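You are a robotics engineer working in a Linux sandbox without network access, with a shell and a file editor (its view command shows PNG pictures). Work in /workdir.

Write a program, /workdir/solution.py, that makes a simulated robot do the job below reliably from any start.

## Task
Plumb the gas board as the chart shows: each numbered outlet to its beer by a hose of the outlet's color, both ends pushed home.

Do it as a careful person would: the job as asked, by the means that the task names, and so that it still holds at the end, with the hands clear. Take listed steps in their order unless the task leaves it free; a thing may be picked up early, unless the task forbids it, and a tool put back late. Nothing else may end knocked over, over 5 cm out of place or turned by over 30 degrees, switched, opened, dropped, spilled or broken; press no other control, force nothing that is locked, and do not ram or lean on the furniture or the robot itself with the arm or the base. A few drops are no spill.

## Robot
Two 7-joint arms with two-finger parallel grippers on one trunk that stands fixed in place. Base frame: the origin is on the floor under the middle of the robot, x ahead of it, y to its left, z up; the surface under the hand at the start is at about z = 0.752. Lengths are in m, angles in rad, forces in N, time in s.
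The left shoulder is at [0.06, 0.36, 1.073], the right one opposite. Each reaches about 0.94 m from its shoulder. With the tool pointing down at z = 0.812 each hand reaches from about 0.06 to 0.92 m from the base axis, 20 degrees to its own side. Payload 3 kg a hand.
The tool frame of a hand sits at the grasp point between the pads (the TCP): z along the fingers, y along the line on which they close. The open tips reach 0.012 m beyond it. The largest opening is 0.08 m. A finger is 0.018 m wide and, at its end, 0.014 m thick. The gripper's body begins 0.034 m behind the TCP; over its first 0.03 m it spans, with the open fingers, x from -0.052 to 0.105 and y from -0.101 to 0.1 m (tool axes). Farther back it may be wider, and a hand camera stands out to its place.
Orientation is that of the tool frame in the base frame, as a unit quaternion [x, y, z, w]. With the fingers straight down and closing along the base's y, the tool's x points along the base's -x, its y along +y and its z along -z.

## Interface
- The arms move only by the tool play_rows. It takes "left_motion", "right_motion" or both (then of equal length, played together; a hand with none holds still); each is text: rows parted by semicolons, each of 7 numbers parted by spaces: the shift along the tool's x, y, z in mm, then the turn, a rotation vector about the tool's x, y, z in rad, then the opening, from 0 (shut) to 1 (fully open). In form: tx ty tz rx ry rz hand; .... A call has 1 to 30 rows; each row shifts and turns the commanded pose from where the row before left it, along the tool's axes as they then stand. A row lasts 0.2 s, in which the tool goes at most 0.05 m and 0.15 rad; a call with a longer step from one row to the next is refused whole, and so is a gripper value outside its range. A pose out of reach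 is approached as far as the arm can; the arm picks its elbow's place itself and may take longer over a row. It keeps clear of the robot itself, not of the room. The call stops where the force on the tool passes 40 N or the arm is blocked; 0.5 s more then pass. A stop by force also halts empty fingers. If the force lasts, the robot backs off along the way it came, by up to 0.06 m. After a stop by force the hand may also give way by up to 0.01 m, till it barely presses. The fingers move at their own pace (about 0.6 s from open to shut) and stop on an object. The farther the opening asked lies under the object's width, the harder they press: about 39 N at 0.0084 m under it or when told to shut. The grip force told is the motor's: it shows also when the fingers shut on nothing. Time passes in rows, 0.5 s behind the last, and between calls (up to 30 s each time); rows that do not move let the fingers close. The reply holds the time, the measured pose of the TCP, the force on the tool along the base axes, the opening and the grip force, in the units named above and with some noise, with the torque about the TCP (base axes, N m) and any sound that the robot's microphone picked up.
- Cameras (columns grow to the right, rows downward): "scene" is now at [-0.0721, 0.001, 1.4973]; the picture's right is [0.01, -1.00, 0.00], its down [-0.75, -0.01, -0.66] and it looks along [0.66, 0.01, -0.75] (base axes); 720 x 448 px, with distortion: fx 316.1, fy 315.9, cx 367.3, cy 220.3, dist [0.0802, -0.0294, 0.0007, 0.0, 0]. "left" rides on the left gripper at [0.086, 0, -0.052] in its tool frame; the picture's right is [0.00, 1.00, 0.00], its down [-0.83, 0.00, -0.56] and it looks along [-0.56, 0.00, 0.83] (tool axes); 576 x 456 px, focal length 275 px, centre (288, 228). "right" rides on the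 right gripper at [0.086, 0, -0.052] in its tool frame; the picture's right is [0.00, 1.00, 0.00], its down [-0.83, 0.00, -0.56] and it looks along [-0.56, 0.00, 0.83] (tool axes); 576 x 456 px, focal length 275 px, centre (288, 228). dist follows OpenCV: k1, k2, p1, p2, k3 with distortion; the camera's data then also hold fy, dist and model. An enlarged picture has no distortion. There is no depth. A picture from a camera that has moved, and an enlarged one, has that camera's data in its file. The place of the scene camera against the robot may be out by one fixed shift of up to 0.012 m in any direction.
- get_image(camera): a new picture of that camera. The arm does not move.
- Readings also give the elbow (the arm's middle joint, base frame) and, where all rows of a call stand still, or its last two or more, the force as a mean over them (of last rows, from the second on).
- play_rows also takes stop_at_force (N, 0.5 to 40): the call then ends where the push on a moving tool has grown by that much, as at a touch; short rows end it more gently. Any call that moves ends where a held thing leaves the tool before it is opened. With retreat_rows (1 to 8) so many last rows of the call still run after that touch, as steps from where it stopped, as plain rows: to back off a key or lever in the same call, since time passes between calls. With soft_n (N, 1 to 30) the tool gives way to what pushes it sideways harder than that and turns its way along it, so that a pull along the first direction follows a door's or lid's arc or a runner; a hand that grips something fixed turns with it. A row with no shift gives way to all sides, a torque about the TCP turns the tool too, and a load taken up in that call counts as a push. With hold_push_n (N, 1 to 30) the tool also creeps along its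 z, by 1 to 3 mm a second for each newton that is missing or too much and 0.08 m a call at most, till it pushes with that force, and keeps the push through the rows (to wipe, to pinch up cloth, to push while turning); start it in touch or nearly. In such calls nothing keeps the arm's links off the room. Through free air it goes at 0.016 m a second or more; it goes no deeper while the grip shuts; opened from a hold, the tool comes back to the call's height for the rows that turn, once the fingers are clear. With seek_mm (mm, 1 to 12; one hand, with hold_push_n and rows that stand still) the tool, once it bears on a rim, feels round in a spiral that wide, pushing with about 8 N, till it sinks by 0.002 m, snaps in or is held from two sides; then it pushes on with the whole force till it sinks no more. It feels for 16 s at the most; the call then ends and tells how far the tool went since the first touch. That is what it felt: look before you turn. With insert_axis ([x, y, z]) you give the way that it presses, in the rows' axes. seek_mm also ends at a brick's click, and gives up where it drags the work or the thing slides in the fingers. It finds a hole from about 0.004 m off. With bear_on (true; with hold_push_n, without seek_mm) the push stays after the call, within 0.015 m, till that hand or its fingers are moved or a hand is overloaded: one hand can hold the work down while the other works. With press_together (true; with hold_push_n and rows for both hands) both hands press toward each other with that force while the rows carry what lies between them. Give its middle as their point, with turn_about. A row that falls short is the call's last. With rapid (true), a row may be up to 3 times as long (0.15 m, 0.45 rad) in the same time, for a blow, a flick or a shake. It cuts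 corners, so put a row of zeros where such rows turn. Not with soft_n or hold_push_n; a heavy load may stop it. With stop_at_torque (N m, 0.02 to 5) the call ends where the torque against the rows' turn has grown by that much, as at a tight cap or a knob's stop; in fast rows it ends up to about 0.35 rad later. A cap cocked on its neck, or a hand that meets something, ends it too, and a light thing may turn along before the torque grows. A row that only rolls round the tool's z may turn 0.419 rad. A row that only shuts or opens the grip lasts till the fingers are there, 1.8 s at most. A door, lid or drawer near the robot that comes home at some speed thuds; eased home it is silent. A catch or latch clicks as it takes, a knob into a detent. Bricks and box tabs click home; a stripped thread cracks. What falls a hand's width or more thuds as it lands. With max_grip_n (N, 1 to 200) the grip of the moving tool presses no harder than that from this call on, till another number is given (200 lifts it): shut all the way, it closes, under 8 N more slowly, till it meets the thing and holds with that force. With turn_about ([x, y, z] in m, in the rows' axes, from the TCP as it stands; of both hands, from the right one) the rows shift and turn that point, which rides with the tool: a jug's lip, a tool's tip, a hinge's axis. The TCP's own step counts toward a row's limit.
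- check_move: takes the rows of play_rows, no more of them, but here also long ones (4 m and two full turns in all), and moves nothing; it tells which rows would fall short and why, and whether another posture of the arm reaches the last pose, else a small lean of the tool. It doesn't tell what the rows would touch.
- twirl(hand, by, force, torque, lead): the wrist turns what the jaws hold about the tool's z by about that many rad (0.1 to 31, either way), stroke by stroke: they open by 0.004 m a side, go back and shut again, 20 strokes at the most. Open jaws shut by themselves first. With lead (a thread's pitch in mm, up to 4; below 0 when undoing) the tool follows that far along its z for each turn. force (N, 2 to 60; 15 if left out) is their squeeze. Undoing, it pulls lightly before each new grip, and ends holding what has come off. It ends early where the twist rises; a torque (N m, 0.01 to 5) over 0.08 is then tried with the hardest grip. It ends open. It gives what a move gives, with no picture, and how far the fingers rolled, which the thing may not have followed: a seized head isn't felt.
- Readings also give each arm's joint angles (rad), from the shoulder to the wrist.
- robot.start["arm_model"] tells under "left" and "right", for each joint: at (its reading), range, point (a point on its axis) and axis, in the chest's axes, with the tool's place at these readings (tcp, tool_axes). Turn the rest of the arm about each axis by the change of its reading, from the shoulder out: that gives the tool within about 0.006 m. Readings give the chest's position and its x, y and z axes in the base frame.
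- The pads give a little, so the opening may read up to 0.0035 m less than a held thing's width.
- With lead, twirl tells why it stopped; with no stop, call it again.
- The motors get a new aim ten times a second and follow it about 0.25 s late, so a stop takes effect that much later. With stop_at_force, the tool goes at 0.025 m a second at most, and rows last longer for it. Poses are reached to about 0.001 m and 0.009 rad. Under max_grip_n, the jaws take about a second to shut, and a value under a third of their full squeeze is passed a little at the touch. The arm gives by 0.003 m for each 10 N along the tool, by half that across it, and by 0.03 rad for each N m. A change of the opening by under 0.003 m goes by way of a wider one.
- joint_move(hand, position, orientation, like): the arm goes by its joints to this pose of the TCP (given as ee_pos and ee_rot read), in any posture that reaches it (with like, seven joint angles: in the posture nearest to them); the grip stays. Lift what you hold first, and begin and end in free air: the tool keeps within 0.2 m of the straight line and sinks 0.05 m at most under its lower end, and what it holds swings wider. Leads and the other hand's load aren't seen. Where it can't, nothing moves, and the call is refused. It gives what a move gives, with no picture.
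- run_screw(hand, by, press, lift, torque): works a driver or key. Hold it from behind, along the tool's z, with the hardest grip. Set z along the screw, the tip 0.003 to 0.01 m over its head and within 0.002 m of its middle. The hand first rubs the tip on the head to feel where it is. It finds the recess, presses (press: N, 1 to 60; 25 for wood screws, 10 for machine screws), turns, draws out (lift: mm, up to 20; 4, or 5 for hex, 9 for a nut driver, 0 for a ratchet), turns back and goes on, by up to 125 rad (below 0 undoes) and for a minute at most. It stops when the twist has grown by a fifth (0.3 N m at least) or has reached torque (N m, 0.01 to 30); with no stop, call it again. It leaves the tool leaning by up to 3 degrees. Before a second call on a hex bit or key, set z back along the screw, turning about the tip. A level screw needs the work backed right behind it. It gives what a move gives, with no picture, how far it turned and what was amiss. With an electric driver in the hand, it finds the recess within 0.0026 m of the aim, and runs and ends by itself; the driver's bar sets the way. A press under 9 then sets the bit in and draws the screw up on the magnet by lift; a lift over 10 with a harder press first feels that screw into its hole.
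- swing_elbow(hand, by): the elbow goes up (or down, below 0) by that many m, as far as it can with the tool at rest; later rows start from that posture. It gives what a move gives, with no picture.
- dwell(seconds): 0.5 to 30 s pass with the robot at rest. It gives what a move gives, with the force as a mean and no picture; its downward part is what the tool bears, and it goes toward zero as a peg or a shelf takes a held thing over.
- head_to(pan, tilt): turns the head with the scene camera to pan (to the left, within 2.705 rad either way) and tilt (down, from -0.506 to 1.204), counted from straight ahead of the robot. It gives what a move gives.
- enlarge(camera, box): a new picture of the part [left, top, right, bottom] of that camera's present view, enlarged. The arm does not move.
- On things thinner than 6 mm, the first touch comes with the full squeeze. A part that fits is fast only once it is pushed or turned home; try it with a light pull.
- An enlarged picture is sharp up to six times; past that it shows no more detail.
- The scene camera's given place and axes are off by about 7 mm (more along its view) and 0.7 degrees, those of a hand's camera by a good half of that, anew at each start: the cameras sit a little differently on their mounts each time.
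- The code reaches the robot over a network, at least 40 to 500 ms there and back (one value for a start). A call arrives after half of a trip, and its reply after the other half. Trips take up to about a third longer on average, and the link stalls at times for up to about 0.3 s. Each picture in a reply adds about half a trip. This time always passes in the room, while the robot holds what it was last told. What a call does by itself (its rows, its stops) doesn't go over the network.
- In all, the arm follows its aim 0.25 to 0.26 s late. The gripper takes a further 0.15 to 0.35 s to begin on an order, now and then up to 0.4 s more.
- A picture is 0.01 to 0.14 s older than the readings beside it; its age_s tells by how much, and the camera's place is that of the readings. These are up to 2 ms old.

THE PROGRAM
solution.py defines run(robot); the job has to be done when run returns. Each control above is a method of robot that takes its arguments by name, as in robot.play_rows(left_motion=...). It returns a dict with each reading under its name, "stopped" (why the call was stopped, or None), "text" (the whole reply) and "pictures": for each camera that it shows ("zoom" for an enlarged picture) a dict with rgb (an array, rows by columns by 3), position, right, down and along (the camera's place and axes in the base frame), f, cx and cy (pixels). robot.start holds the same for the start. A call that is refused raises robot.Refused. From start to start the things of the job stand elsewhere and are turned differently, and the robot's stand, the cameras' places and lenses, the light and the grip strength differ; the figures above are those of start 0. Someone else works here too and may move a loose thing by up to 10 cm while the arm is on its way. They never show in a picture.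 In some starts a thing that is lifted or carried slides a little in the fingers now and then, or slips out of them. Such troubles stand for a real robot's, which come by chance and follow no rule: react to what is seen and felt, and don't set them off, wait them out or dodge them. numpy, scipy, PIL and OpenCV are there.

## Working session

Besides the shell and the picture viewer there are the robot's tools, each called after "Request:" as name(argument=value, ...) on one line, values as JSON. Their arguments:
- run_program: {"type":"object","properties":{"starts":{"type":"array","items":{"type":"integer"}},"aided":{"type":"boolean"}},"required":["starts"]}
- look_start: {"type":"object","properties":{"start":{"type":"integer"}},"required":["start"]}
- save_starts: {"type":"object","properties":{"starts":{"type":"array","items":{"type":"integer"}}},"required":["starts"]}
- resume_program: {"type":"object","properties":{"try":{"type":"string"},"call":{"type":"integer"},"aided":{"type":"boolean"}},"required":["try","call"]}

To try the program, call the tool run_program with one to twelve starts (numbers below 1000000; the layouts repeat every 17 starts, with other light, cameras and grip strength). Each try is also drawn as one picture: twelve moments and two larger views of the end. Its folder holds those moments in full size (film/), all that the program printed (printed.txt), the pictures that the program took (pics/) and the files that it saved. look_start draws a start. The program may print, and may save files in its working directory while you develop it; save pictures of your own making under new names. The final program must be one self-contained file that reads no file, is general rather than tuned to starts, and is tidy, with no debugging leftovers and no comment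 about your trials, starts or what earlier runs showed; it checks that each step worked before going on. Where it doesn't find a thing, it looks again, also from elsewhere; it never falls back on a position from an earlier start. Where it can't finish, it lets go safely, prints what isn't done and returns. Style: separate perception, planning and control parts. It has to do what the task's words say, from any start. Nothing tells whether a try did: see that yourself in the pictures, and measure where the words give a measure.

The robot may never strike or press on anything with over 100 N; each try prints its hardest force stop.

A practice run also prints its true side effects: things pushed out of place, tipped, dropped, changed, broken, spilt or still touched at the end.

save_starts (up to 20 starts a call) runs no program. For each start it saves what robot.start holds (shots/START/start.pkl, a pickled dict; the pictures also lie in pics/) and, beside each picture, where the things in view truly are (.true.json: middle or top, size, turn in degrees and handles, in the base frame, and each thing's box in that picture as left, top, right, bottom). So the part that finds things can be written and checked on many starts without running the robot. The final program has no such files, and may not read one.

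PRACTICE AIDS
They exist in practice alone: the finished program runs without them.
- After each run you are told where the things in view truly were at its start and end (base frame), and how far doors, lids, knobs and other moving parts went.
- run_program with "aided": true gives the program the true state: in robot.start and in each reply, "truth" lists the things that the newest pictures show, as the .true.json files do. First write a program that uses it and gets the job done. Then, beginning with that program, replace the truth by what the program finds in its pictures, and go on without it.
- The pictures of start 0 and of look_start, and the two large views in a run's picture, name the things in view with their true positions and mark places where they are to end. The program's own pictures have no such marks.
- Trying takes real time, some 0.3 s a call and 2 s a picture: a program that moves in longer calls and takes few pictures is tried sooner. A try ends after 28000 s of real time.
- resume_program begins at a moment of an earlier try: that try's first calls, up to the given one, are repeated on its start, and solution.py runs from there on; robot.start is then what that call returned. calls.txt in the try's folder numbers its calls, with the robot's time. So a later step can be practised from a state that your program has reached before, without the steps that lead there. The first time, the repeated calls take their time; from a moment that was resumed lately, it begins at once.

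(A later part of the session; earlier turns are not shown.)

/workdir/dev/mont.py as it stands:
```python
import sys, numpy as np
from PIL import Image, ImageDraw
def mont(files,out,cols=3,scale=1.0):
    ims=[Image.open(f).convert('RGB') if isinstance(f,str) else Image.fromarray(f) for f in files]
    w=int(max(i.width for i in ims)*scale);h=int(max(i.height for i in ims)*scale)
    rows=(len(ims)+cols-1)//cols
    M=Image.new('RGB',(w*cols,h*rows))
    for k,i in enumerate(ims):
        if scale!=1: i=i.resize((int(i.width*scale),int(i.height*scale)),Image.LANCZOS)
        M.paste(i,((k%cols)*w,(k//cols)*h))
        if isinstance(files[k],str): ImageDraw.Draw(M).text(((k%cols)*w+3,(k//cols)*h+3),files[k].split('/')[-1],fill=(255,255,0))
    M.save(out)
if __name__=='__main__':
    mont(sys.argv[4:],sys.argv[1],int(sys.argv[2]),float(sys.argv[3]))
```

```bash
cd /workdir/dev; cat p8_job.py rec.py show.py
```

```text
# ----------------------------------------------------------------------------------------------
# The job
# ----------------------------------------------------------------------------------------------

class Job:
    """Does one step at a time, chosen by what the hands hold and which plugs are home."""

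    SETBACKS_PER_HOSE = 12

    def __init__(self, robot):
        self.body = Body(robot)
        self.plan = None
        self.lines = []
        self.line = None             # the line being made
        self.held = {}               # by hand: the plug in the tool frame, or None for any other hold
        self.failed = []             # places where picking failed

    def run(self):
        try:
            self.get_bearings()
            setbacks = 0
            while self.open_lines() and setbacks < self.SETBACKS_PER_HOSE:
                left_to_do = len(self.open_lines())
                try:
                    self.next_step()
                except Setback as setback:
                    print("Setback:", setback)
                    setbacks += 1
                if len(self.open_lines()) < left_to_do:
                    setbacks = 0
        except Setback as setback:
            print("Can't go on:", setback)
        self.finish()

    def open_lines(self):
        return [line for line in self.lines if len(line.seated) < 2]

    # Getting to know the board

    def get_bearings(self):
        """Find the board and the chart, calibrate the cameras, and read the chart."""
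        body = self.body
        body.move({hand: [PARKED[hand]] for hand in HANDS})
        for pan, tilt in ((0, 0.75), (0.2, 0.9), (-0.2, 0.9), (0, 0.6)):
            for hand in HANDS:
                body.park(hand)
            body.turn_head(pan, tilt)
            try:
                board = self.locate_board()
                view = body.look_closely(board.apply(corners((0.2,), (-0.36, 0.36), (-0.02, 0.38))))
                chart = find_chart(view, board)
                self.lines = chart and read_chart(view, chart, self.look_at_board(board), board) or []
                if not self.lines:
                    raise Setback("the chart can't be read")
                self.plan = Planner(body.arms, board, chart)
                return
            except Setback as setback:
                print("Setback:", setback)
        raise Setback("the board and its chart weren't made out")

    def look_at_board(self, board):
        return self.body.look_closely(board.apply(corners((-0.16, 0.16), (-0.2, 0.2), (0.05,))))

    def locate_board(self):
        """The board's frame, from views of all three cameras; their mount errors come with it."""
        body = self.body
        body.mount_error = {}
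        board = find_board(body.look("scene", (120, 60, 600, 360)))
        if board is None:
            raise Setback("the board isn't in view")
        rough, views = {"scene": board}, {"scene": [self.look_at_board(board)]}
        for hand, side in zip(HANDS, SIDE):
            body.move({hand: [looking_at(board.apply([0.06, side * 0.05, BAR_TOP]), 0.36, -side * 0.2)]}, rest=1)
            views[hand] = [body.look(hand)]
            board = rough[hand] = find_board(views[hand][0]) or board
            for y, distance, heading, pitch, roll in ((0.15, 0.20, 0.96, 0.14, 0), (0.12, 0.26, -1.22, 0.26, 0),
                                                      (0.15, 0.20, -1.4, 0.09, -0.44)):
                pose = looking_at(board.apply([0, side * y, BAR_TOP]), distance, side * heading, pitch, side * roll)
                body.move({hand: [pose]}, rest=1)
                views[hand].append(body.look(hand))
            body.park(hand)
        board, errors, agreeing = calibrate(views, rough)
        if agreeing["scene"] < 8 or min(agreeing[hand] for hand in HANDS) < 14:
            raise Setback("the cameras don't agree on the board's place")
        body.mount_error = errors
        body.overview = body.look("scene")
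        return board

    # One hose

    def next_step(self):
        for hand in [hand for hand in self.held if self.body.opening(hand) < 0.002]:
            print(f"The hose slipped out of the {hand} hand.")
            del self.held[hand]
        hands = sorted(self.held, key=lambda hand: -self.body.pose(hand).p[2])
        unfit = [hand for hand in hands if not fit_for_pushing(self.held[hand])]
        if not hands:
            self.fetch_hose()
        elif self.line.seated:
            self.plug_in_second(hands[0])
        elif len(hands) == 1:
            self.take_free_plug(other(hands[0]))
        elif unfit:
            self.let_end_hang(unfit[0])
        else:
            self.plug_in_first(hands[0])

    def check_holds(self):
        if any(self.body.opening(hand) < 0.002 for hand in self.held):
            raise Setback("a hand has lost its hold")

    def measure_hold(self, hand):
        """See how the plug sits between the fingers."""
        if self.held[hand] is not None:
            view = self.body.look(hand, (173, 243, 403, 425))
            self.held[hand] = held_plug(view, self.body.pose(hand), self.line.colour, self.held[hand])

    def find_grasp(self):
        """Look over the table beside the board for a hose that is still needed."""
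        body, plan = self.body, self.plan
        for hand in HANDS:
            body.park(hand)
        printed = [plan.chart.apply(corners(*CHART_PANEL)), plan.board.apply(corners(*BOARD_PARTS["outlet bar"]))]
        colours = {line.colour for line in self.open_lines()}
        found = []
        for side in SIDE:
            view = body.look_closely(plan.table.apply(corners((-0.24, 0.28), (side * 0.18, side * 0.52), (0,))))
            ys = sorted((side * 0.15, side * 0.62))
            found.append(survey(view.without(*printed), plan.table, (-0.26, ys[0]), (0.32, ys[1])))
        spots = [spot for spots, _ in found for spot in spots if spot.colour in colours]
        litter = np.vstack([litter for _, litter in found])
        grasp = plan.choose_grasp(spots, litter, {hand: body.posture(hand) for hand in HANDS}, self.failed)
        if grasp is None:
            raise Setback("no hose that is needed lies where it can be taken")
        return grasp

    def fetch_hose(self):
        """Take a hose from the table and lift it till it hangs free."""
        body, grasp = self.body, self.find_grasp()
        hand, spot, way = grasp.hand, grasp.spot, self.plan.picking_way(grasp)
        body.grip[hand] = grasp.opening
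        body.set_out(hand, way)
        views = []
        for pose in way[1:3]:
            body.move({hand: [pose]}, rest=1)
            views.append(body.look(hand))
        self.failed.append(spot.pose.p)
        place = refit_spot(views, spot)
        if place is None or gap(place, spot.pose)[0] > 0.008:
            raise Setback("the hose isn't where it was seen")
        lowest = self.plan.table.p[2] + (BODY_FLAT if spot.on_plug else TUBE_RADIUS)
        if place.p[2] < lowest + 0.0015:
            place = Pose(np.append(place.p[:2], lowest), turn(UP * heading_of(place.R[:, 0])))
        tool = grasp.tool(place)
        body.settle(hand, tool.shifted(UP * 0.022))
        if not body.try_move({hand: [tool.shifted(UP * 0.004)]}, stride=0.003, stop_at_force=5):
            raise Setback("the fingers met something on their way down")
        body.try_move({hand: [tool]}, stride=0.001, stop_at_force=4)
        body.set_grip(hand, 0)
        if not 0.002 < body.opening(hand) < 0.02:
            body.set_grip(hand, grasp.opening)
            raise Setback("the fingers didn't close on the hose")
        self.failed.pop()
        self.line = next(line for line in self.open_lines() if line.colour == spot.colour)
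        on_plug = spot.on_plug and body.opening(hand) > 0.012
        self.held[hand] = centred(body.pose(hand).inverse() @ place) if on_plug else None
        body.move({hand: way[4:]}, stride=0.025)

    def take_free_plug(self, hand):
        """Hold the hose up with the other hand, and take the plug that hangs down with this one."""
        body, plan, holder, colour = self.body, self.plan, other(hand), self.line.colour
        self.measure_hold(holder)
        if gap(body.pose(hand), PARKED[hand])[0] > 0.02:
            body.step(hand, -0.12 * body.pose(hand).R[:, 2])
        hold = self.held[holder] if fit_for_pushing(self.held[holder]) else IDEAL_HOLD
        top, near = plan.showing(holder)
        entry = plan.entry(holder, self.line, hold)
        body.set_out(holder, [frame @ hold.inverse() for frame in (top, *plan.hovering(entry), entry)])
        self.check_holds()

        way = plan.facing_way(hand, near)
        onward = plan.waiting(hand, entry) + plan.hovering(plan.entry(hand, self.line, IDEAL_HOLD))[1:]
        body.grip[hand] = 0.06
        body.set_out(hand, way + [frame @ IDEAL_HOLD.inverse() for frame in onward])
        views = []
        for pose in way[1:3]:
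            body.move({hand: [pose]}, rest=1)
            views.append(body.look(hand))
        self.check_holds()
        plug = hanging_plug(views, colour, near)
        if plug is None:
            raise Setback("no plug is seen to hang still from the hose")

        def tool_at(plug):
            return frame_along(plug.pose.p, plug.pose.R[:, 0], plan.approach(hand)).nudged(-IDEAL_HOLD.p)

        body.grip[hand] = 0.04
        body.move({hand: [tool_at(plug).nudged(-UP * back) for back in (0.09, 0.045)]}, rest=1)
        plug = fit_plug([views[-1], body.look(hand)], colour, plug.pose, spread_of(np.eye(3) * 0.002, 0.3, 0.1, 0.1))
        if plug.score < 0.6:
            raise Setback("the hanging plug has moved")
        body.settle(hand, tool_at(plug))
        body.set_grip(hand, 0)
        self.held[hand] = IDEAL_HOLD
        self.measure_hold(hand)
        if holder in self.held and body.opening(holder) > 0.002 and not fit_for_pushing(self.held[hand]):
            del self.held[hand]
            body.set_grip(hand, 0.04)
            raise Setback("the hanging plug wasn't taken well")

    def let_end_hang(self, hand):
        """Give up a hand's poor hold, well aside of the other hand, so that it can take hold anew."""
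        body = self.body
        here, there = body.pose(hand), body.pose(other(hand))
        reach = 0.85 * np.linalg.norm(here.p - there.p)
        if here.p[2] > there.p[2] + 0.09:
            aside = there.p + reach * (0.5 * UP - 0.87 * self.plan.approach(hand))
            body.move({hand: [Pose(aside, here.R)]})
        del self.held[hand]
        body.set_grip(hand, 0.06)
        body.step(hand, 0.06 * UP - 0.08 * self.plan.approach(hand))
        body.park(hand)

    def plug_in_first(self, hand):
        """Bring both plugs down to the board, and push this hand's home."""
        plan, second = self.plan, other(hand)
        entry = plan.entry(hand, self.line, self.held[hand])
        self.body.move({hand: [frame @ self.held[hand].inverse() for frame in plan.hovering(entry)],
                        second: [frame @ self.held[second].inverse() for frame in plan.waiting(second, entry)]})
        self.check_holds()
        self.measure_hold(second)
        if not fit_for_pushing(self.held[second]):
            raise Setback("the second plug has slid in the fingers")
        self.plug_in(hand, entry)

    def plug_in_second(self, hand):
        entry = self.plan.entry(hand, self.line, self.held[hand])
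        self.body.move({hand: [frame @ self.held[hand].inverse() for frame in self.plan.hovering(entry)[1:]]})
        self.plug_in(hand, entry)

    def plug_in(self, hand, entry):
        """From just above the mouth: push the plug home, try it with a pull, and let go."""
        body = self.body
        self.check_holds()
        self.measure_hold(hand)
        if not fit_for_pushing(self.held[hand]):
            raise Setback("the plug has slid in the fingers")
        grip, axis = self.held[hand].inverse(), entry.R[:, 0]
        body.move({hand: [entry.nudged(-ALONG * 0.008) @ grip]}, stride=0.01)
        body.settle(hand, entry.nudged(-ALONG * 0.004) @ grip)
        self.check_holds()
        if not body.push_home(hand, axis, 0.004 + SOCKET_DEPTH):
            body.step(hand, -axis * 0.025, stride=0.004, stop_at_force=12)
            raise Setback("the plug didn't latch")
        self.line.seated.add(HANDS.index(hand))
        del self.held[hand]
        body.set_grip(hand, 0.027)
        clear = body.pose(hand).nudged(-UP * 0.035)
        body.move({hand: [clear, clear.shifted([-0.05, side_of(hand) * 0.08, 0.16])]})
        body.park(hand)

    # The end

    def finish(self):
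        for hand in HANDS:
            self.body.set_grip(hand, 0.04)
            self.body.park(hand)
        self.look_at_board(self.plan.board)
        for line in self.open_lines():
            print(f"Not done: outlet {line.number} has {len(line.seated)} of its two plugs home.")
        if self.lines and not self.open_lines():
            print("All lines are plumbed as the chart shows.")


def run(robot):
    Job(robot).run()


# ---- development recorder (not part of the final program) ----
import pickle as _pickle, sys as _sys, time as _time, builtins as _b
np.set_printoptions(precision=4, suppress=True, linewidth=220)
_LOG = None
def _log(*a):
    _b.print(*a, file=_LOG, flush=True)
def print(*a):
    _b.print(*a); _log("##", *a)
def _where():
    f, names = _sys._getframe(2), []
    while f:
        if f.f_code.co_name not in ("run", "call", "play", "try_move", "next_step", "_run", "w", "f") and f.f_globals is globals():
            names.append(f.f_code.co_name)
        f = f.f_back
    return "/".join(names[::-1])
class _Rec:
    def __init__(s, r): s.r = r; s.start = r.start; s.Refused = r.Refused; s.log = []; s.last = r.start; s.truth = None
    def __getattr__(s, n):
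        def f(**k):
            tag = _where()
            try: r = getattr(s.r, n)(**k)
            except s.Refused as e:
                _log("   REFUSED", tag, n, e); raise
            s.n = s.__dict__.get("n", 0) + 1
            if n in ("get_image", "enlarge"):
                p = dict(list(r["pictures"].values())[0]); p["rgb"] = cv2.imencode(".jpg", np.ascontiguousarray(p["rgb"][..., ::-1]), [1, 97, cv2.IMWRITE_JPEG_SAMPLING_FACTOR, cv2.IMWRITE_JPEG_SAMPLING_FACTOR_444])[1]
                s.log.append(dict(tag=tag, camera=k["camera"], pic=p, truth=r.get("truth"), call=s.n, reading={a: b for a, b in s.last.items() if a[:4] in ("left", "righ", "cloc")})); s.truth = r.get("truth")
                _log(f"{s.n:4d}         {tag} picture {len(s.log) - 1} {k['camera']}")
            elif "clock" in r:
                s.last = r; t = f"{s.n:4d} [{r['clock']:5.1f}] {tag}"
                for h in HANDS:
                    if h + "_motion" in k or k.get("hand") == h:
                        t += f" | {h[0]} {np.round(r[h + '_ee_pos'], 3)} F{np.round(r.get(h + '_mean force', r[h + '_contact_force']), 1)} q{np.round(r[h + '_joint angles'], 1)}"
                t += f" op {r['left_opening'] * 1000:.1f} {r['right_opening'] * 1000:.1f} {r.get('heard', '')}"
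                if r.get("stopped"): t += " STOP " + r["stopped"][:100]
                t += "".join(" REACH " + l[:160] for l in r["text"].split("\n") if "reach" in l or "short" in l)
                _log(t)
            return r
        return f
def _spy(name, show):
    g = globals()[name]
    def w(*a, **k):
        t = _time.time(); r = g(*a, **k); _log(f"       {name} {_time.time() - t:.1f}s", show(r, *a)); return r
    globals()[name] = w
def _err(p):
    T = [t for t in (_REC.truth or []) if "plug" in t["name"]]
    if not T: return ""
    c = p.apply([0.0025, 0, 0]); t = min(T, key=lambda t: np.linalg.norm(c - t["centre"]))
    return f"err {np.round(1000 * (c - t['centre']), 1)} tilt {np.degrees(np.arccos(-p.R[2, 0])):.0f}/{t['tilt']}"
_spy("calibrate", lambda r, *a: (r[0].p, r[2]))
_spy("find_chart", lambda r, *a: r and (r.p, heading_of(r.R[:, 1]) - np.pi / 2))
_spy("read_chart", lambda r, *a: r and [(tuple(map(int, l.sockets)), l.colour) for l in r])
_spy("survey", lambda r, *a: ([(s.colour[0], np.round(s.pose.p[:2], 3).tolist(), int(s.uncovered)) for s in r[0] if s.on_plug], len(r[0])))
_spy("refit_spot", lambda r, v, s: (s.on_plug, r and (r.p - s.pose.p, r.R[:, 0], _err(r))))
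_spy("hanging_plug", lambda p, v, c, n: p and (round(p.score, 2), p.pose.p - n, p.pose.R[:, 0], _err(p.pose)))
_spy("held_plug", lambda r, v, t, c, e: r and (np.round(r.p * 1000, 1), round(float(np.degrees(np.arcsin(r.R[2, 0]))), 1), "was", np.round(e.p * 1000, 1), _err(t @ r)))
_run = run
def run(robot):
    global _LOG, _REC
    _LOG = open("log.txt", "w"); _REC = _Rec(robot); job = Job(_REC); t = _time.time()
    try: job.run()
    finally:
        _log("real time", _time.time() - t); pl = job.plan
        _pickle.dump(dict(log=_REC.log, err=job.body.mount_error, board=pl and (pl.board.p, pl.board.R), chart=pl and (pl.chart.p, pl.chart.R)), open("D.pkl", "wb"))
import sys,pickle; sys.path.insert(0,'/workdir/dev')
from core import *
from mont import mont
np.set_printoptions(precision=4,suppress=True,linewidth=220)
def load(d):
    D=pickle.load(open(f'/workdir/runs/{d}/D.pkl','rb'))
    for k in ('board','chart'):
        if D.get(k) is not None: D[k]=Pose(*D[k])
    return D
def view(D,i):
    e=D['log'][i]; p=dict(e['pic']); p['rgb']=np.ascontiguousarray(cv2.imdecode(p['rgb'],1)[...,::-1]); return View(p,D['err'].get(e['camera']))
def tool(D,i,h):
    r=D['log'][i]['reading']; return Pose(np.array(r[h+'_ee_pos']),Rotation.from_quat(r[h+'_ee_rot']).as_matrix())
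def label(im,t):
    im=np.ascontiguousarray(im).copy(); cv2.putText(im,t,(4,16),0,0.55,(255,255,0),1,cv2.LINE_AA); return im
def draw_plug(v,pose,im=None,col=(0,255,0)):
    im=np.ascontiguousarray(v.rgb).copy() if im is None else im
    e,w=PlugSights(v,pose.p[None],pose.R[None]).edges()
    for seg,ww in zip(e[0],w[0]):
        if ww>0.3:
            a,b=(v.project(pose.apply(seg))*16).round().astype(int)
            cv2.line(im,tuple(map(int,a)),tuple(map(int,b)),col,1,cv2.LINE_AA,4)
    return im
def true_plugs(truth):
    out=[]
    for t in truth or []:
        if 'plug' in t['name']:
            h=np.radians(t['yaw']+90); R=turn(UP*h)@turn([0,np.radians(90-t['tilt']),0])
            out.append(Plug(Pose(np.array(t['centre'])-0.0025*R[:,0],R),t['name'].split()[0],t['tilt']))
    return out
if __name__=='__main__':
    D=load(sys.argv[1]); L=D['log']
    if len(sys.argv)==2:
        print([(i,e['tag'],e['camera']) for i,e in enumerate(L)])
    else:
        idx=[int(a) for a in sys.argv[4:]]
        mont([label(view(D,i).rgb,f"{i} {L[i]['tag'][:30]} {L[i]['camera']}") for i in idx],'/workdir/tmp/m.png',int(sys.argv[2]),float(sys.argv[3]))
```

```bash
cd /workdir; ls; ls runs; ls runs/011*; ls runs/011*/* | head -40; cat tmp/v.py; cat tmp/stats.py; cat dev/dig.sh dev/lg.sh; nproc
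```

```text
dev
pics
runs
shots
solution.py
start0
tmp
002_start1
003_start0
004_start0
005_start0
006_start0
006_start13
006_start16
006_start8
007_start11
007_start2
007_start9
009_start11
009_start2
009_start9
010_start16
010_start2
010_start8
011_start34
011_start35
011_start37
011_start38
011_start39
011_start40
011_start41
011_start43
011_start44
011_start45
011_start46
011_start47
runs/011_start34:
D.pkl
calls.txt
film
film.png
log.txt
pics
printed.txt
solution.py

runs/011_start35:
D.pkl
calls.txt
film
film.png
log.txt
pics
printed.txt
solution.py

runs/011_start37:
D.pkl
calls.txt
film
film.png
log.txt
pics
printed.txt
solution.py

runs/011_start38:
D.pkl
calls.txt
film
film.png
log.txt
pics
printed.txt
solution.py

runs/011_start39:
D.pkl
calls.txt
film
film.png
log.txt
pics
printed.txt
solution.py

runs/011_start40:
D.pkl
calls.txt
film
film.png
log.txt
pics
printed.txt
solution.py

runs/011_start41:
D.pkl
calls.txt
film
film.png
log.txt
pics
printed.txt
solution.py

runs/011_start43:
D.pkl
calls.txt
film
film.png
log.txt
pics
printed.txt
solution.py

runs/011_start44:
D.pkl
calls.txt
film
film.png
log.txt
pics
printed.txt
solution.py

runs/011_start45:
D.pkl
calls.txt
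film
film.png
log.txt
pics
printed.txt
solution.py

runs/011_start46:
D.pkl
calls.txt
film
film.png
log.txt
pics
printed.txt
solution.py

runs/011_start47:
D.pkl
calls.txt
film
film.png
log.txt
pics
printed.txt
solution.py
runs/011_start34/D.pkl
runs/011_start34/calls.txt
runs/011_start34/film.png
runs/011_start34/log.txt
runs/011_start34/printed.txt
runs/011_start34/solution.py
runs/011_start35/D.pkl
runs/011_start35/calls.txt
runs/011_start35/film.png
runs/011_start35/log.txt
runs/011_start35/printed.txt
runs/011_start35/solution.py
runs/011_start37/D.pkl
runs/011_start37/calls.txt
runs/011_start37/film.png
runs/011_start37/log.txt
runs/011_start37/printed.txt
runs/011_start37/solution.py
runs/011_start38/D.pkl
runs/011_start38/calls.txt
runs/011_start38/film.png
runs/011_start38/log.txt
runs/011_start38/printed.txt
runs/011_start38/solution.py
runs/011_start39/D.pkl
runs/011_start39/calls.txt
runs/011_start39/film.png
runs/011_start39/log.txt
runs/011_start39/printed.txt
runs/011_start39/solution.py
runs/011_start40/D.pkl
runs/011_start40/calls.txt
runs/011_start40/film.png
runs/011_start40/log.txt
runs/011_start40/printed.txt
runs/011_start40/solution.py
runs/011_start41/D.pkl
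runs/011_start41/calls.txt
runs/011_start41/film.png
runs/011_start41/log.txt
import sys; sys.path.insert(0,'/workdir/dev')
from show import *
ims=[]
for a in sys.argv[3:]:
    r,idx=a.split(':'); D=load(r)
    for i in map(int,idx.split(',')): ims.append(label(view(D,i).rgb,f"{r[4:]} {i} {D['log'][i]['tag'][:22]} {D['log'][i]['camera']}"))
mont(ims,'/workdir/tmp/m.png',int(sys.argv[1]),float(sys.argv[2]))
import sys,time,glob; sys.path.insert(0,'/workdir/dev')
from show import *
def white(v,B):
    pts=np.array([[B.apply([x+dx,LABEL_Y[1]+dy,BAR_TOP]) for dx in np.linspace(-.013,.013,9) for dy in np.linspace(-.02,.02,9)] for x in SOCKET_X])
    c=v.sample(pts).reshape(-1,3).astype(float); return np.median(c[c.sum(1)>=np.median(c.sum(1))],0)
def gains(D):
    L=D['log']; g={}
    for cam in ('scene','left','right'):
        i=[k for k,e in enumerate(L) if e['camera']==cam][1 if cam=='scene' else 0]
        w=white(view(D,i),D['board']); g[cam]=w.mean()/w
    return g
if __name__=='__main__':
  S={k:[] for k in ('body','beside','stem','boot_red','boot_blue')}
  for d in sorted(glob.glob('runs/01[01]_*')):
    r=d.split('/')[-1]; D=load(r); g=gains(D); print(r,{k:np.round(v,2).tolist() for k,v in g.items()})
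    for i,e in enumerate(D['log']):
        if not e['tag'].startswith('fetch_hose'): continue
        v=view(D,i)
        for p in true_plugs(e['truth']):
            if p.pose.p[2]>0.75 or abs(p.score-90)>3: continue
            px=v.project(p.pose.p)
            if not (40<px[0]<v.rgb.shape[1]-40 and 40<px[1]<(v.rgb.shape[0]-40 if e['camera']=='scene' else 270)): continue
            q=fit_plug([v],p.colour,p.pose,spread_of(np.eye(3)[:2]*0.001,0.02,0,0.02),(0.0007,))
            if q.score<0.4: continue
            s=PlugSights(v,q.pose.p[None],q.pose.R[None]); im=v.rgb.astype(np.float32)*g[e['camera']].astype(np.float32)
            def at(o,A,Sd): return [values_at(im,s.pixels((x+a*s.ahead+b*s.side)[:,None]))[0,0] for x in o for a in A for b in Sd]
            mid=[s.heel*(1-t)+s.neck*t for t in (0.15,0.5,0.85)]
            S['body']+=at(mid,(0,),(-0.004,0,0.004)); S['beside']+=at(mid[1:2],(-0.005,0.005),(-0.0125,0.0125))
            S['stem']+=at([s.neck],(0.003,0.008),(-0.002,0.002)); S['boot_'+p.colour]+=at([s.heel],(-0.002,-0.005),(-0.0015,0.0015))
  pickle.dump(S,open('tmp/stats.pkl','wb'))
  ims=[]
  for k in ('body','beside','stem'):
    c=np.array(S[k])+10; top=np.maximum(c[:,0],c[:,2]); x=(c[:,0]-c[:,2])/top
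    H=np.histogram2d(top,x,(64,60),((0,280),(-0.4,0.8)))[0]; im=(255*np.sqrt(H/H.max())).astype(np.uint8)
    im=cv2.resize(np.dstack([im]*3),(600,560),interpolation=0)
    for xx in (0,0.2,0.4,0.6): cv2.line(im,(int((xx+0.4)*500),0),(int((xx+0.4)*500),560),(0,120,0))
    for yy in range(50,280,50): cv2.line(im,(0,yy*2),(600,yy*2),(0,120,0))
    ims.append(label(im,k+' x: (r-b)/top -0.4..0.8, y: top 0..280'))
  mont(ims,'tmp/m.png',3,1)
#!/bin/bash
# digest of a run log
grep -E "##|held_plug|hanging_plug|refit_spot|picture|REFUSED|REACH" runs/$1/log.txt | awk '/picture/{p=p" "$4; next}{print p": "$0; p=""}' | sed -E 's/array//g; s/ +/ /g' | cut -c1-${2:-200}
#!/bin/bash
# lg.sh RUN first last [width]
sed -E 's/q\[[^]]*\]//g; s/ +/ /g; s/array//g; s/the force on the tool changed by as much as was asked/FORCE/; s/; the commanded.*//' /workdir/runs/$1/log.txt | awk -v a=$2 -v b=$3 '{ if ($1 ~ /^[0-9]+$/) n=$1; if (n>=a && n<=b) print }' | cut -c1-${4:-220}
2
```

View /workdir/start0/pics/000_scene.png

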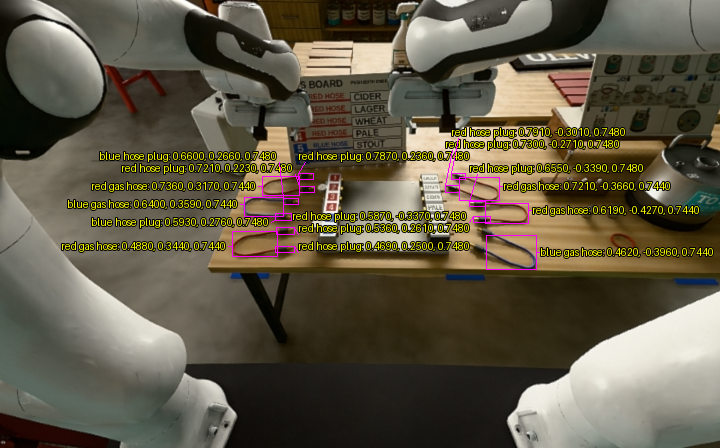

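View /workdir/runs/011_start39/film.png

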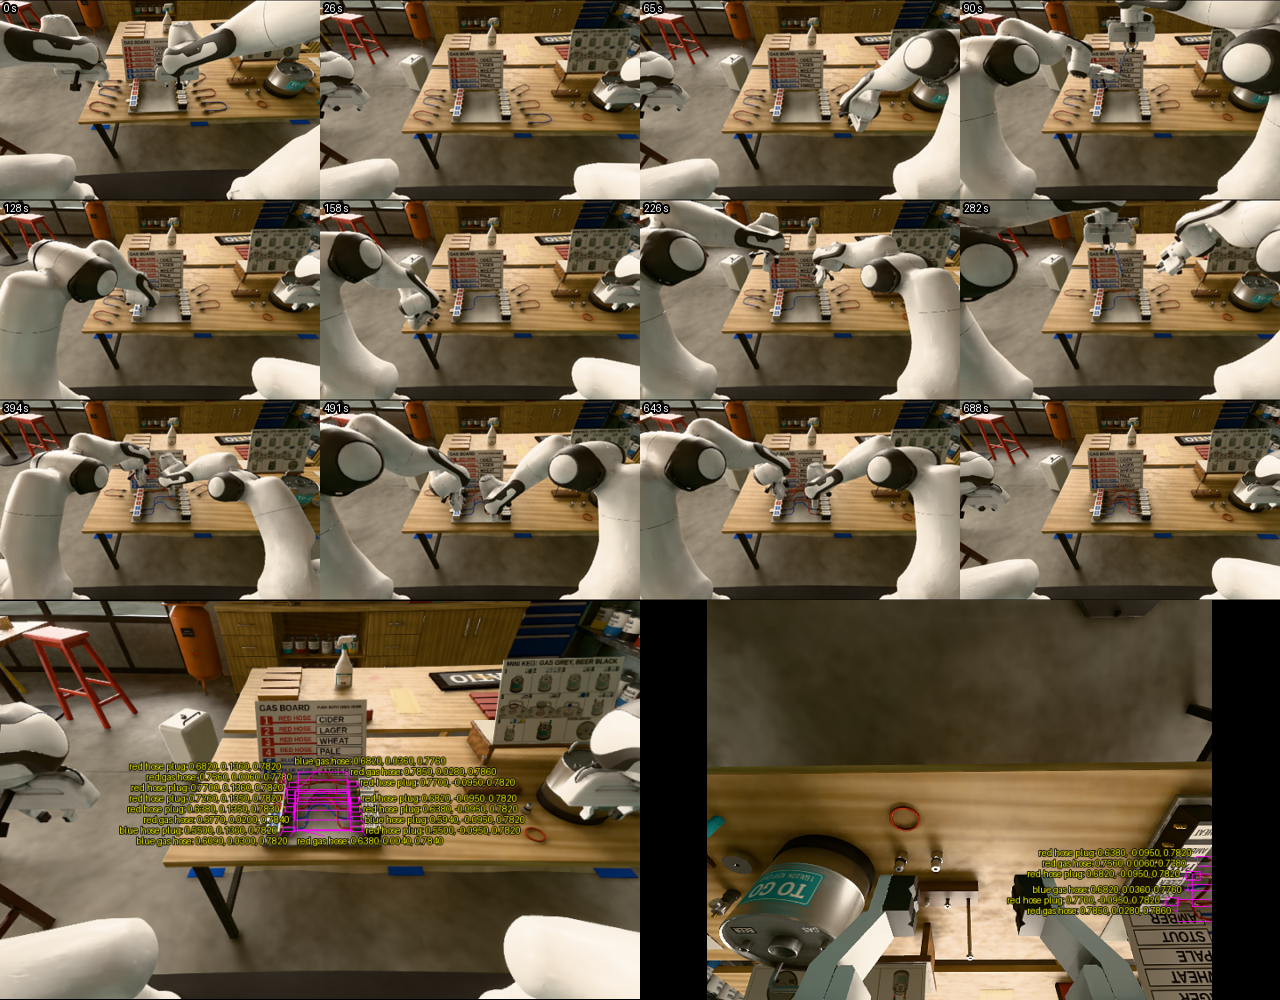

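```bash
cd /workdir; cat runs/011_start39/printed.txt; bash dev/lg.sh 011_start35 28 110 200
```

```text
Setback: the hanging plug has moved
Setback: the fingers didn't close on the hose
Setback: no plug is seen to hang still from the hose
All lines are plumbed as the chart shows.
 28 get_bearings/look_at_board/look_closely/look picture 13 scene
 read_chart 0.4s [((0, 2), 'red'), ((1, 0), 'red'), ((2, 5), 'red'), ((3, 3), 'red'), ((4, 1), 'blue'), ((5, 4), 'blue')]
 29 fetch_hose/find_grasp/look_closely/look picture 14 scene
 survey 1.1s ([('r', [0.449, 0.137], 1), ('r', [0.511, 0.168], 1), ('r', [0.803, 0.156], 0), ('r', [0.856, 0.113], 0), ('b', [0.627, 0.182], 1), ('b', [0.559, 0.187], 1)], 67)
 30 fetch_hose/find_grasp/look_closely/look picture 15 scene
 survey 0.6s ([('r', [0.574, -0.432], 1), ('r', [0.642, -0.436], 1), ('r', [0.731, -0.377], 1), ('r', [0.799, -0.383], 1), ('b', [0.529, -0.423], 1), ('b', [0.463, -0.443], 1)], 80)
 31 [ 54.5] fetch_hose/set_out/swing | r [ 0.464 -0.446 1.09 ] F[-0.3 0.4 -0.3] op 79.8 79.9 
 32 [ 56.9] fetch_hose/move | r [ 0.397 -0.464 0.865] F[-0.7 -0.6 0.4] op 79.8 30.1 
 33 fetch_hose/look picture 16 right
 34 [ 59.0] fetch_hose/move | r [ 0.464 -0.444 0.799] F[ 0.2 -0.3 0.4] op 79.8 30.1 
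 35 fetch_hose/look picture 17 right
 refit_spot 0.2s (True, (([ 0.001 , -0.002 , -0.0005]), ([-0.2509, 0.9678, 0.0193]), 'err [-111.2 -13.9 -0.9] tilt 91/90'))
 36 [ 60.2] fetch_hose/settle/move | r [ 0.465 -0.446 0.776] F[0.2 0.3 0.9] op 79.8 30.1 
 37 [ 61.0] fetch_hose/settle/step | r [ 0.465 -0.448 0.776] F[ 0.5 -0.1 -0.3] op 79.8 30.1 
 38 [ 63.3] fetch_hose | r [ 0.464 -0.448 0.759] F[ 0.1 -0.4 -0.3] op 79.8 30.1 
 39 [ 65.3] fetch_hose | r [ 0.464 -0.448 0.756] F[ 0.7 0.2 -0.7] op 79.8 30.1 
 40 [ 66.4] fetch_hose/set_grip/hold_still | r [ 0.464 -0.448 0.756] F[ 0.2 0.1 -0. ] op 79.8 16.5 
 41 [ 70.2] fetch_hose/move | r [ 0.463 -0.444 1.089] F[-0.5 1.1 -0.2] op 79.8 16.5 
 42 take_free_plug/measure_hold/look picture 18 right
 held_plug 0.9s (([ 0.1, -0. , 9. ]), 11.4, 'was', ([0.8, 0. , 8.9]), 'err [-112.9 -10.2 332.4] tilt 90/90')
 43 [ 74.0] take_free_plug/set_out/move | r [ 0.531 -0.18 1.199] F[-0.3 -0.9 -0.6] op 79.8 16.5 
 44 [ 78.0] take_free_plug/set_out/swing | l [0.581 0.08 1.066] F[ 0.4 -0.3 -0.7] op 79.8 16.5 
 45 [ 80.4] take_free_plug/move | l [ 0.536 -0.02 1.007] F[-0.3 0.3 0.3] op 60.0 16.5 
 46 take_free_plug/look picture 19 left
 47 [ 82.3] take_free_plug/move | l [ 0.624 -0.021 1.006] F[0.1 0.1 0.4] op 60.0 16.5 
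 48 take_free_plug/look picture 20 left
 hanging_plug 0.6s (0.91, ([ 0.0188, 0.0549, -0.0003]), ([-0.4714, 0.148 , -0.8694]), 'err [-135.8 249. 256.3] tilt 30/90')
 49 [ 85.3] take_free_plug/move | l [ 0.603 -0.082 1.016] F[-0.8 0.3 -0.7] op 40.2 16.5 
 50 take_free_plug/look picture 21 left
 51 [ 87.1] take_free_plug/settle/move | l [ 0.598 -0.125 1.009] F[-0.9 -0.1 -0.2] op 40.2 16.5 
 52 [ 88.0] take_free_plug/settle/step | l [ 0.599 -0.126 1.009] F[-0.3 0.4 0. ] op 40.2 16.5 
 53 [ 89.4] take_free_plug/set_grip/hold_still | l [ 0.599 -0.126 1.009] F[-0.1 -0.2 0. ] op 15.9 16.5 
 54 take_free_plug/measure_hold/look picture 22 left
 held_plug 0.3s (([ 2.2, 0. , -0.3]), 2.1, 'was', ([2., 0., 0.]), 'err [-136.3 248.6 256.6] tilt 29/90')
 55 [ 94.3] plug_in_first/move | l [ 0.676 -0.029 0.887] F[ 0.1 -0.1 -0.3] | r [ 0.676 -0.214 0.819] F[-0.1 0.1 -0.3] op 15.9 16.5 
 56 plug_in_first/measure_hold/look picture 23 left
 held_plug 0.3s (([2.1, 0. , 0.3]), 1.7, 'was', ([ 2.2, 0. , -0.3]), 'err [ 49.5 -204.3 136.8] tilt 65/90')
 57 plug_in_first/plug_in/measure_hold/look picture 24 right
 held_plug 0.2s (([1.2, 0. , 9.3]), 12.8, 'was', ([ 0.1, -0. , 9. ]), 'err [-57.3 154.5 62.1] tilt 89/90')
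 58 [ 96.8] plug_in_first/plug_in/move | r [ 0.676 -0.218 0.788] F[0.3 0.1 0.3] op 15.9 16.5 
 59 [ 97.7] plug_in_first/plug_in/settle/move | r [ 0.675 -0.221 0.79 ] F[0.4 0.4 0.6] op 15.9 16.5 
 60 [101.3] plug_in_first/plug_in/push_home/step | r [ 0.676 -0.239 0.79 ] F[ 5.2 11.9 -4.2] op 15.8 16.5 snap
 61 [102.3] plug_in_first/plug_in/push_home/relax/hold_still | r [ 0.676 -0.239 0.79 ] F[ 5.2 12.1 -3.2] op 15.8 16.5 
 62 [103.3] plug_in_first/plug_in/push_home/relax/step | r [ 0.676 -0.239 0.79 ] F[-1.8 5.1 0.7] op 15.8 16.5 
 63 [104.4] plug_in_first/plug_in/push_home/relax/hold_still | r [ 0.676 -0.239 0.79 ] F[-2.8 5.4 0.9] op 15.8 16.5 
 64 [105.2] plug_in_first/plug_in/push_home/relax/step | r [ 0.676 -0.239 0.79 ] F[ 0. 4. -1.3] op 15.8 16.5 
 65 [106.2] plug_in_first/plug_in/push_home/relax/hold_still | r [ 0.676 -0.239 0.79 ] F[ 0. 4.3 -1.1] op 15.8 16.5 
 66 [107.1] plug_in_first/plug_in/push_home/relax/step | r [ 0.676 -0.239 0.79 ] F[-0.3 2. -0.5] op 15.8 16.5 
 67 [108.5] plug_in_first/plug_in/push_home/step | r [ 0.676 -0.239 0.79 ] F[-1.6 -4.5 1.4] op 15.8 16.5 
 68 [109.4] plug_in_first/plug_in/push_home/step | r [ 0.676 -0.239 0.79 ] F[-0.1 2.8 2.4] op 15.8 16.5 
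 69 [110.6] plug_in_first/plug_in/set_grip/hold_still | r [ 0.676 -0.24 0.789] F[-0.4 1.3 0.6] op 15.8 26.7 
 70 [112.6] plug_in_first/plug_in/move | r [ 0.627 -0.313 0.985] F[-0.1 0.1 -0.4] op 15.8 26.7 
 71 [114.1] plug_in_first/plug_in/park | r [ 0.626 -0.312 1.029] F[0.3 0.2 0.2] op 15.8 26.7 
 72 [118.5] plug_in_first/plug_in/park/swing | r [ 0.36 -0.55 1.05] F[-0.4 0.5 -0.6] op 15.8 26.7 
 73 [120.5] plug_in_second/move | l [ 0.544 -0.046 0.809] F[-0.2 -0.6 0.5] op 15.8 26.7 
 74 plug_in_second/plug_in/measure_hold/look picture 25 left
 held_plug 0.3s (([3. , 0. , 0.3]), 0.2, 'was', ([2.1, 0. , 0.3]), 'err [ 93.3 -176. 60.9] tilt 92/90')
 75 [122.8] plug_in_second/plug_in/move | l [ 0.543 -0.043 0.78 ] F[ 0.1 0.2 -0.7] op 15.8 26.7 
 76 [123.7] plug_in_second/plug_in/settle/move | l [ 0.544 -0.039 0.782] F[ 0.5 0. -0.2] op 15.8 26.7 
 77 [127.4] plug_in_second/plug_in/push_home/step | l [ 0.544 -0.02 0.782] F[ 1. -13.7 0.4] op 15.8 26.7 snap
 78 [128.4] plug_in_second/plug_in/push_home/relax/hold_still | l [ 0.544 -0.02 0.782] F[ 1. -13.3 0.3] op 15.8 26.7 
 79 [129.2] plug_in_second/plug_in/push_home/relax/step | l [ 0.544 -0.02 0.782] F[-1.2 -2.6 -0.2] op 15.8 26.7 
 80 [130.2] plug_in_second/plug_in/push_home/relax/hold_still | l [ 0.544 -0.02 0.782] F[-0.8 -3.5 -0.2] op 15.8 26.7 
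 81 [131.1] plug_in_second/plug_in/push_home/relax/step | l [ 0.544 -0.02 0.782] F[-2.2 0.8 1.6] op 15.8 26.7 
 82 [132.2] plug_in_second/plug_in/push_home/relax/hold_still | l [ 0.544 -0.02 0.782] F[-2.5 -0.4 0.2] op 15.8 26.7 
 83 [133.6] plug_in_second/plug_in/push_home/step | l [ 0.544 -0.02 0.782] F[-2.7 5.9 2. ] op 15.8 26.7 
 84 [134.4] plug_in_second/plug_in/push_home/step | l [ 0.544 -0.02 0.782] F[-0.3 -1.1 -0.3] op 15.8 26.7 
 85 [135.7] plug_in_second/plug_in/set_grip/hold_still | l [ 0.544 -0.02 0.782] F[-0.3 -0.3 0. ] op 26.7 26.7 
 86 [137.8] plug_in_second/plug_in/move | l [0.493 0.062 0.977] F[-1.1 -0.1 0. ] op 26.7 26.7 
 87 [139.3] plug_in_second/plug_in/park | l [0.493 0.061 1.029] F[-0.3 0.2 0.2] op 26.7 26.7 
 88 [142.1] plug_in_second/plug_in/park/swing | l [0.36 0.549 1.05 ] F[-1.4 0.1 -0.1] op 26.7 26.7 
 89 fetch_hose/find_grasp/look_closely/look picture 26 scene
 survey 0.8s ([('r', [0.449, 0.138], 1), ('r', [0.511, 0.168], 1), ('r', [0.803, 0.156], 0), ('r', [0.856, 0.113], 0), ('b', [0.627, 0.182], 1), ('b', [0.56, 0.187], 1)], 69)
 90 fetch_hose/find_grasp/look_closely/look picture 27 scene
 survey 0.4s ([('r', [0.642, -0.436], 1), ('r', [0.574, -0.432], 1), ('r', [0.731, -0.377], 1), ('r', [0.799, -0.383], 1)], 56)
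 91 [148.9] fetch_hose/set_out/swing | l [0.51 0.17 1.089] F[-0.7 -0.4 0.4] op 26.7 26.7 
 92 [151.5] fetch_hose/move | l [0.447 0.141 0.864] F[0. 0.4 0. ] op 29.8 26.7 
 93 fetch_hose/look picture 28 left
 94 [153.5] fetch_hose/move | l [0.51 0.17 0.8 ] F[ 0.5 0.1 -0.2] op 29.8 26.7 
 95 fetch_hose/look picture 29 left
 refit_spot 0.2s (True, (([-0.0005, -0.0009, 0.0004]), ([ 0.4358, -0.9 , 0.0056]), 'err [-0.2 -0.3 -0.1] tilt 90/90'))
 96 [154.7] fetch_hose/settle/move | l [0.51 0.168 0.777] F[ 0.3 0.5 -0.2] op 29.8 26.7 
 97 [155.6] fetch_hose/settle/step | l [0.51 0.168 0.777] F[0.3 0.1 0.8] op 29.8 26.7 
 98 [156.4] fetch_hose/settle/step | l [0.509 0.169 0.777] F[-0.3 0.6 0.3] op 29.8 26.7 
 99 [158.9] fetch_hose | l [0.51 0.168 0.759] F[-0.2 1.2 -0.6] op 29.8 26.7 
 100 [160.7] fetch_hose | l [0.51 0.169 0.756] F[-0.6 0.8 0.2] op 29.8 26.7 
 101 [161.9] fetch_hose/set_grip/hold_still | l [0.51 0.169 0.756] F[0.1 0. 0. ] op 16.6 26.7 
 102 [165.8] fetch_hose/move | l [0.51 0.17 1.09] F[ 0.6 -0.1 -0.7] op 16.6 26.7 
 103 take_free_plug/measure_hold/look picture 30 left
 held_plug 0.3s (([1. , 0. , 7.9]), 12.0, 'was', ([1. , 0. , 8.3]), 'err [ 0.3 0.3 -0.5] tilt 90/90')
 104 [169.6] take_free_plug/set_out/swing | l [ 0.532 -0.08 1.199] F[-0.4 -0.5 -0.4] op 16.6 26.7 
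 105 [173.1] take_free_plug/set_out/swing | r [ 0.579 -0.34 1.066] F[ 0. -0.3 0.1] op 16.6 26.7 
 106 [175.5] take_free_plug/move | r [ 0.535 -0.241 1.007] F[-0.4 -0.1 -0.6] op 16.6 59.5 
 107 take_free_plug/look picture 31 right
 108 [177.4] take_free_plug/move | r [ 0.626 -0.24 1.008] F[-0.1 -0.1 -0.1] op 16.6 59.5 
 109 take_free_plug/look picture 32 right
 hanging_plug 0.8s (0.88, ([0.0173, 0.0576, 0.0044]), ([-0.504 , 0.1517, -0.8503]), 'err [-0.1 0.7 2. ] tilt 32/30')
 110 [180.7] take_free_plug/move | r [ 0.593 -0.067 1.007] F[0.7 0.3 0.2] op 16.6 40.0 
```

```bash
cd /workdir; cat tmp/held4.py; echo ------; cat tmp/hang3.py; echo -----; cat tmp/hang.py; cat dev/mont.py; python3 tmp/stats.py | head -20
```

```text
import sys,glob,pickle,os; sys.path.insert(0,'/workdir/tmp')
from held_eval import *
import core
def dataset(prefix):
    f=f'/workdir/tmp/held_{prefix}.pkl'
    if not os.path.exists(f):
        out=[]
        for d in sorted(glob.glob(f'/workdir/runs/{prefix}_*')):
            for r,D,i,h,T,q,good in cases([d.split('/')[-1]]):
                e=D['log'][i]
                c=min((t for t in e['truth'] if 'plug' in t['name']),key=lambda t:np.linalg.norm(t['centre']-T.p))['name'].split()[0]
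                out.append(dict(r=r,i=i,h=h,T=(T.p,T.R),q=(q.p,q.R),good=good,c=c,pic=e['pic'],err=D['err'][h],op=e['reading'][h+'_opening'],tag=e['tag']))
        pickle.dump(out,open(f,'wb'))
    C=pickle.load(open(f,'rb'))
    for c in C:
        c['T']=Pose(*c['T']); c['q']=centred(Pose(*c['q']))
    return C
def vw(c):
    p=dict(c['pic']); p['rgb']=np.ascontiguousarray(cv2.imdecode(p['rgb'],1)[...,::-1]); return View(p,c['err'])
if __name__=='__main__':
    C=dataset('011'); print(len(C),sum(c['good'] for c in C))
    bad=[]
    for c in C:
        v=vw(c); f=held_plug(v,c['T'],c['c'],c['q'])
        e=np.array([9,9,9]) if f is None else (f.p-c['q'].p)*1000
        if np.linalg.norm(e)>3.2: bad.append((c,f)); print(c['r'],c['i'],c['h'],c['good'],np.round(e,1),np.round(c['q'].p*1000,1),c['op'])
    ims=[]
    for c,f in bad[:12]:
        v=vw(c); im=draw_plug(v,c['T']@c['q'])
        if f is not None: im=draw_plug(v,c['T']@f,im,(255,0,255))
        ims.append(label(im,f"{c['r']} {c['i']}"))
    mont(ims,'/workdir/tmp/m.png',4,0.85)
------
import sys,time,glob; sys.path.insert(0,'/workdir/tmp')
from hang import *
for r,i,vs,near,way,tr in cases([d.split('/')[-1] for d in sorted(glob.glob('runs/011_*'))]):
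    D=load(r); out=[]
    for col in ('red','blue'):
        p=hanging_plug(vs,col,near)
        if p: out.append(p)
    if not out: print(r,i,'NONE',[(np.round(t['centre']-near,3)) for t in tr]); continue
    p=out[0]; s=''
    if D['log'][i+2]['tag']=='take_free_plug/look':
        v3=view(D,i+2)
        q=fit_plug([vs[-1],v3],p.colour,p.pose,spread_of(np.eye(3)*0.002,0.3,0.1,0.1))
        q1=fit_plug([v3],p.colour,p.pose,spread_of(np.eye(3)*0.002,0.3,0.1,0.1))
        s=f"{q.score:.2f} {np.round(1000*(q.pose.p-p.pose.p),1)} single {q1.score:.2f} {np.round(1000*(q1.pose.p-p.pose.p),1)}"
        if q.score>0.7 and p.score>0.7: continue
    print(r,i,len(out),round(p.score,2),s)
-----
import sys; sys.path.insert(0,'/workdir/dev')
from show import *
import core
def cases(runs):
    for r in runs:
        D=load(r); L=D['log']
        for i in range(len(L)-1):
            if L[i]['tag']==L[i+1]['tag']=='take_free_plug/look' and L[i-1]['tag']!='take_free_plug/look':
                h=L[i]['camera']; T=[tool(D,k,h) for k in (i,i+1)]
                way=T[0].R[:,2]; near=(T[0].p+T[1].p)/2+0.16*way
                vs=[view(D,i),view(D,i+1)]
                tr=[t for t in L[i]['truth'] if 'plug' in t['name'] and t['centre'][2]>0.9]
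                yield r,i,vs,near,way,tr
if __name__=='__main__':
  for r,i,vs,near,way,tr in cases(['010_start2','010_start8','010_start16']):
    if (r[9:],i) not in (('2',32),('2',35),('2',51),('2',58),('8',75),('16',57)): continue
    col='blue' if (r[9:],i) in (('2',51),('2',58)) else 'red'
    print(r,i,[(np.round(t['centre']-near,3),t['tilt']) for t in tr])
    for depth in (0,-0.05,0.05):
        plane=frame_along(near+depth*way,UP,-way)
        for g in guess_plugs(vs[-1],plane,Grid((-0.1,-0.13),(0.12,0.13),0.002),col,3):
            ray=unit(g.p-vs[-1].pose.p)
            p=fit_plug(vs[-1:],col,g,spread_of([ray*0.02,*np.eye(3)*0.002],0.4,0.3,0.15),(0.0008,))
            p2=fit_plug(vs,col,p.pose,spread_of([ray*0.01,*np.eye(3)*0.001],0.4,0.15,0.1))
            print('  ',depth,np.round(g.p-near,3),np.round(g.R[:,0],2),'->',np.round(p.pose.p-near,3),np.round(p.pose.R[:,0],2),round(p.score,2),'->',np.round(p2.pose.p-near,3),round(p2.score,2))
import sys, numpy as np
from PIL import Image, ImageDraw
def mont(files,out,cols=3,scale=1.0):
    ims=[Image.open(f).convert('RGB') if isinstance(f,str) else Image.fromarray(f) for f in files]
    w=int(max(i.width for i in ims)*scale);h=int(max(i.height for i in ims)*scale)
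    rows=(len(ims)+cols-1)//cols
    M=Image.new('RGB',(w*cols,h*rows))
    for k,i in enumerate(ims):
        if scale!=1: i=i.resize((int(i.width*scale),int(i.height*scale)),Image.LANCZOS)
        M.paste(i,((k%cols)*w,(k//cols)*h))
        if isinstance(files[k],str): ImageDraw.Draw(M).text(((k%cols)*w+3,(k//cols)*h+3),files[k].split('/')[-1],fill=(255,255,0))
    M.save(out)
if __name__=='__main__':
    mont(sys.argv[4:],sys.argv[1],int(sys.argv[2]),float(sys.argv[3]))
010_start16 {'scene': [0.98, 0.99, 1.04], 'left': [0.95, 0.99, 1.07], 'right': [0.95, 0.99, 1.06]}
010_start2 {'scene': [0.99, 1.01, 1.0], 'left': [1.02, 1.0, 0.99], 'right': [1.01, 1.0, 0.99]}
010_start8 {'scene': [0.93, 1.0, 1.09], 'left': [0.92, 0.99, 1.1], 'right': [0.92, 0.98, 1.12]}
011_start34 {'scene': [0.94, 0.98, 1.08], 'left': [0.96, 0.96, 1.08], 'right': [0.95, 0.98, 1.08]}
011_start35 {'scene': [0.96, 0.99, 1.06], 'left': [0.97, 0.98, 1.04], 'right': [0.94, 1.0, 1.08]}
011_start37 {'scene': [0.92, 1.0, 1.1], 'left': [0.94, 1.0, 1.07], 'right': [0.94, 0.98, 1.08]}
011_start38 {'scene': [0.96, 1.0, 1.04], 'left': [0.98, 1.0, 1.01], 'right': [0.98, 1.0, 1.02]}
011_start39 {'scene': [0.92, 0.99, 1.1], 'left': [0.9, 0.99, 1.13], 'right': [0.91, 0.99, 1.13]}
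011_start40 {'scene': [0.95, 0.97, 1.09], 'left': [0.94, 0.97, 1.1], 'right': [0.96, 0.98, 1.06]}
011_start41 {'scene': [1.04, 1.01, 0.96], 'left': [1.06, 1.0, 0.95], 'right': [1.02, 1.0, 0.98]}
011_start43 {'scene': [0.96, 1.01, 1.04], 'left': [0.98, 1.0, 1.01], 'right': [0.98, 1.0, 1.02]}
011_start44 {'scene': [0.98, 1.01, 1.02], 'left': [0.99, 1.0, 1.01], 'right': [0.97, 1.01, 1.02]}
011_start45 {'scene': [0.9, 1.0, 1.12], 'left': [0.92, 0.99, 1.11], 'right': [0.92, 1.0, 1.1]}
011_start46 {'scene': [0.96, 0.99, 1.06], 'left': [0.93, 0.99, 1.09], 'right': [0.94, 0.99, 1.08]}
011_start47 {'scene': [0.99, 1.01, 1.01], 'left': [0.98, 0.99, 1.03], 'right': [1.01, 0.98, 1.0]}
```

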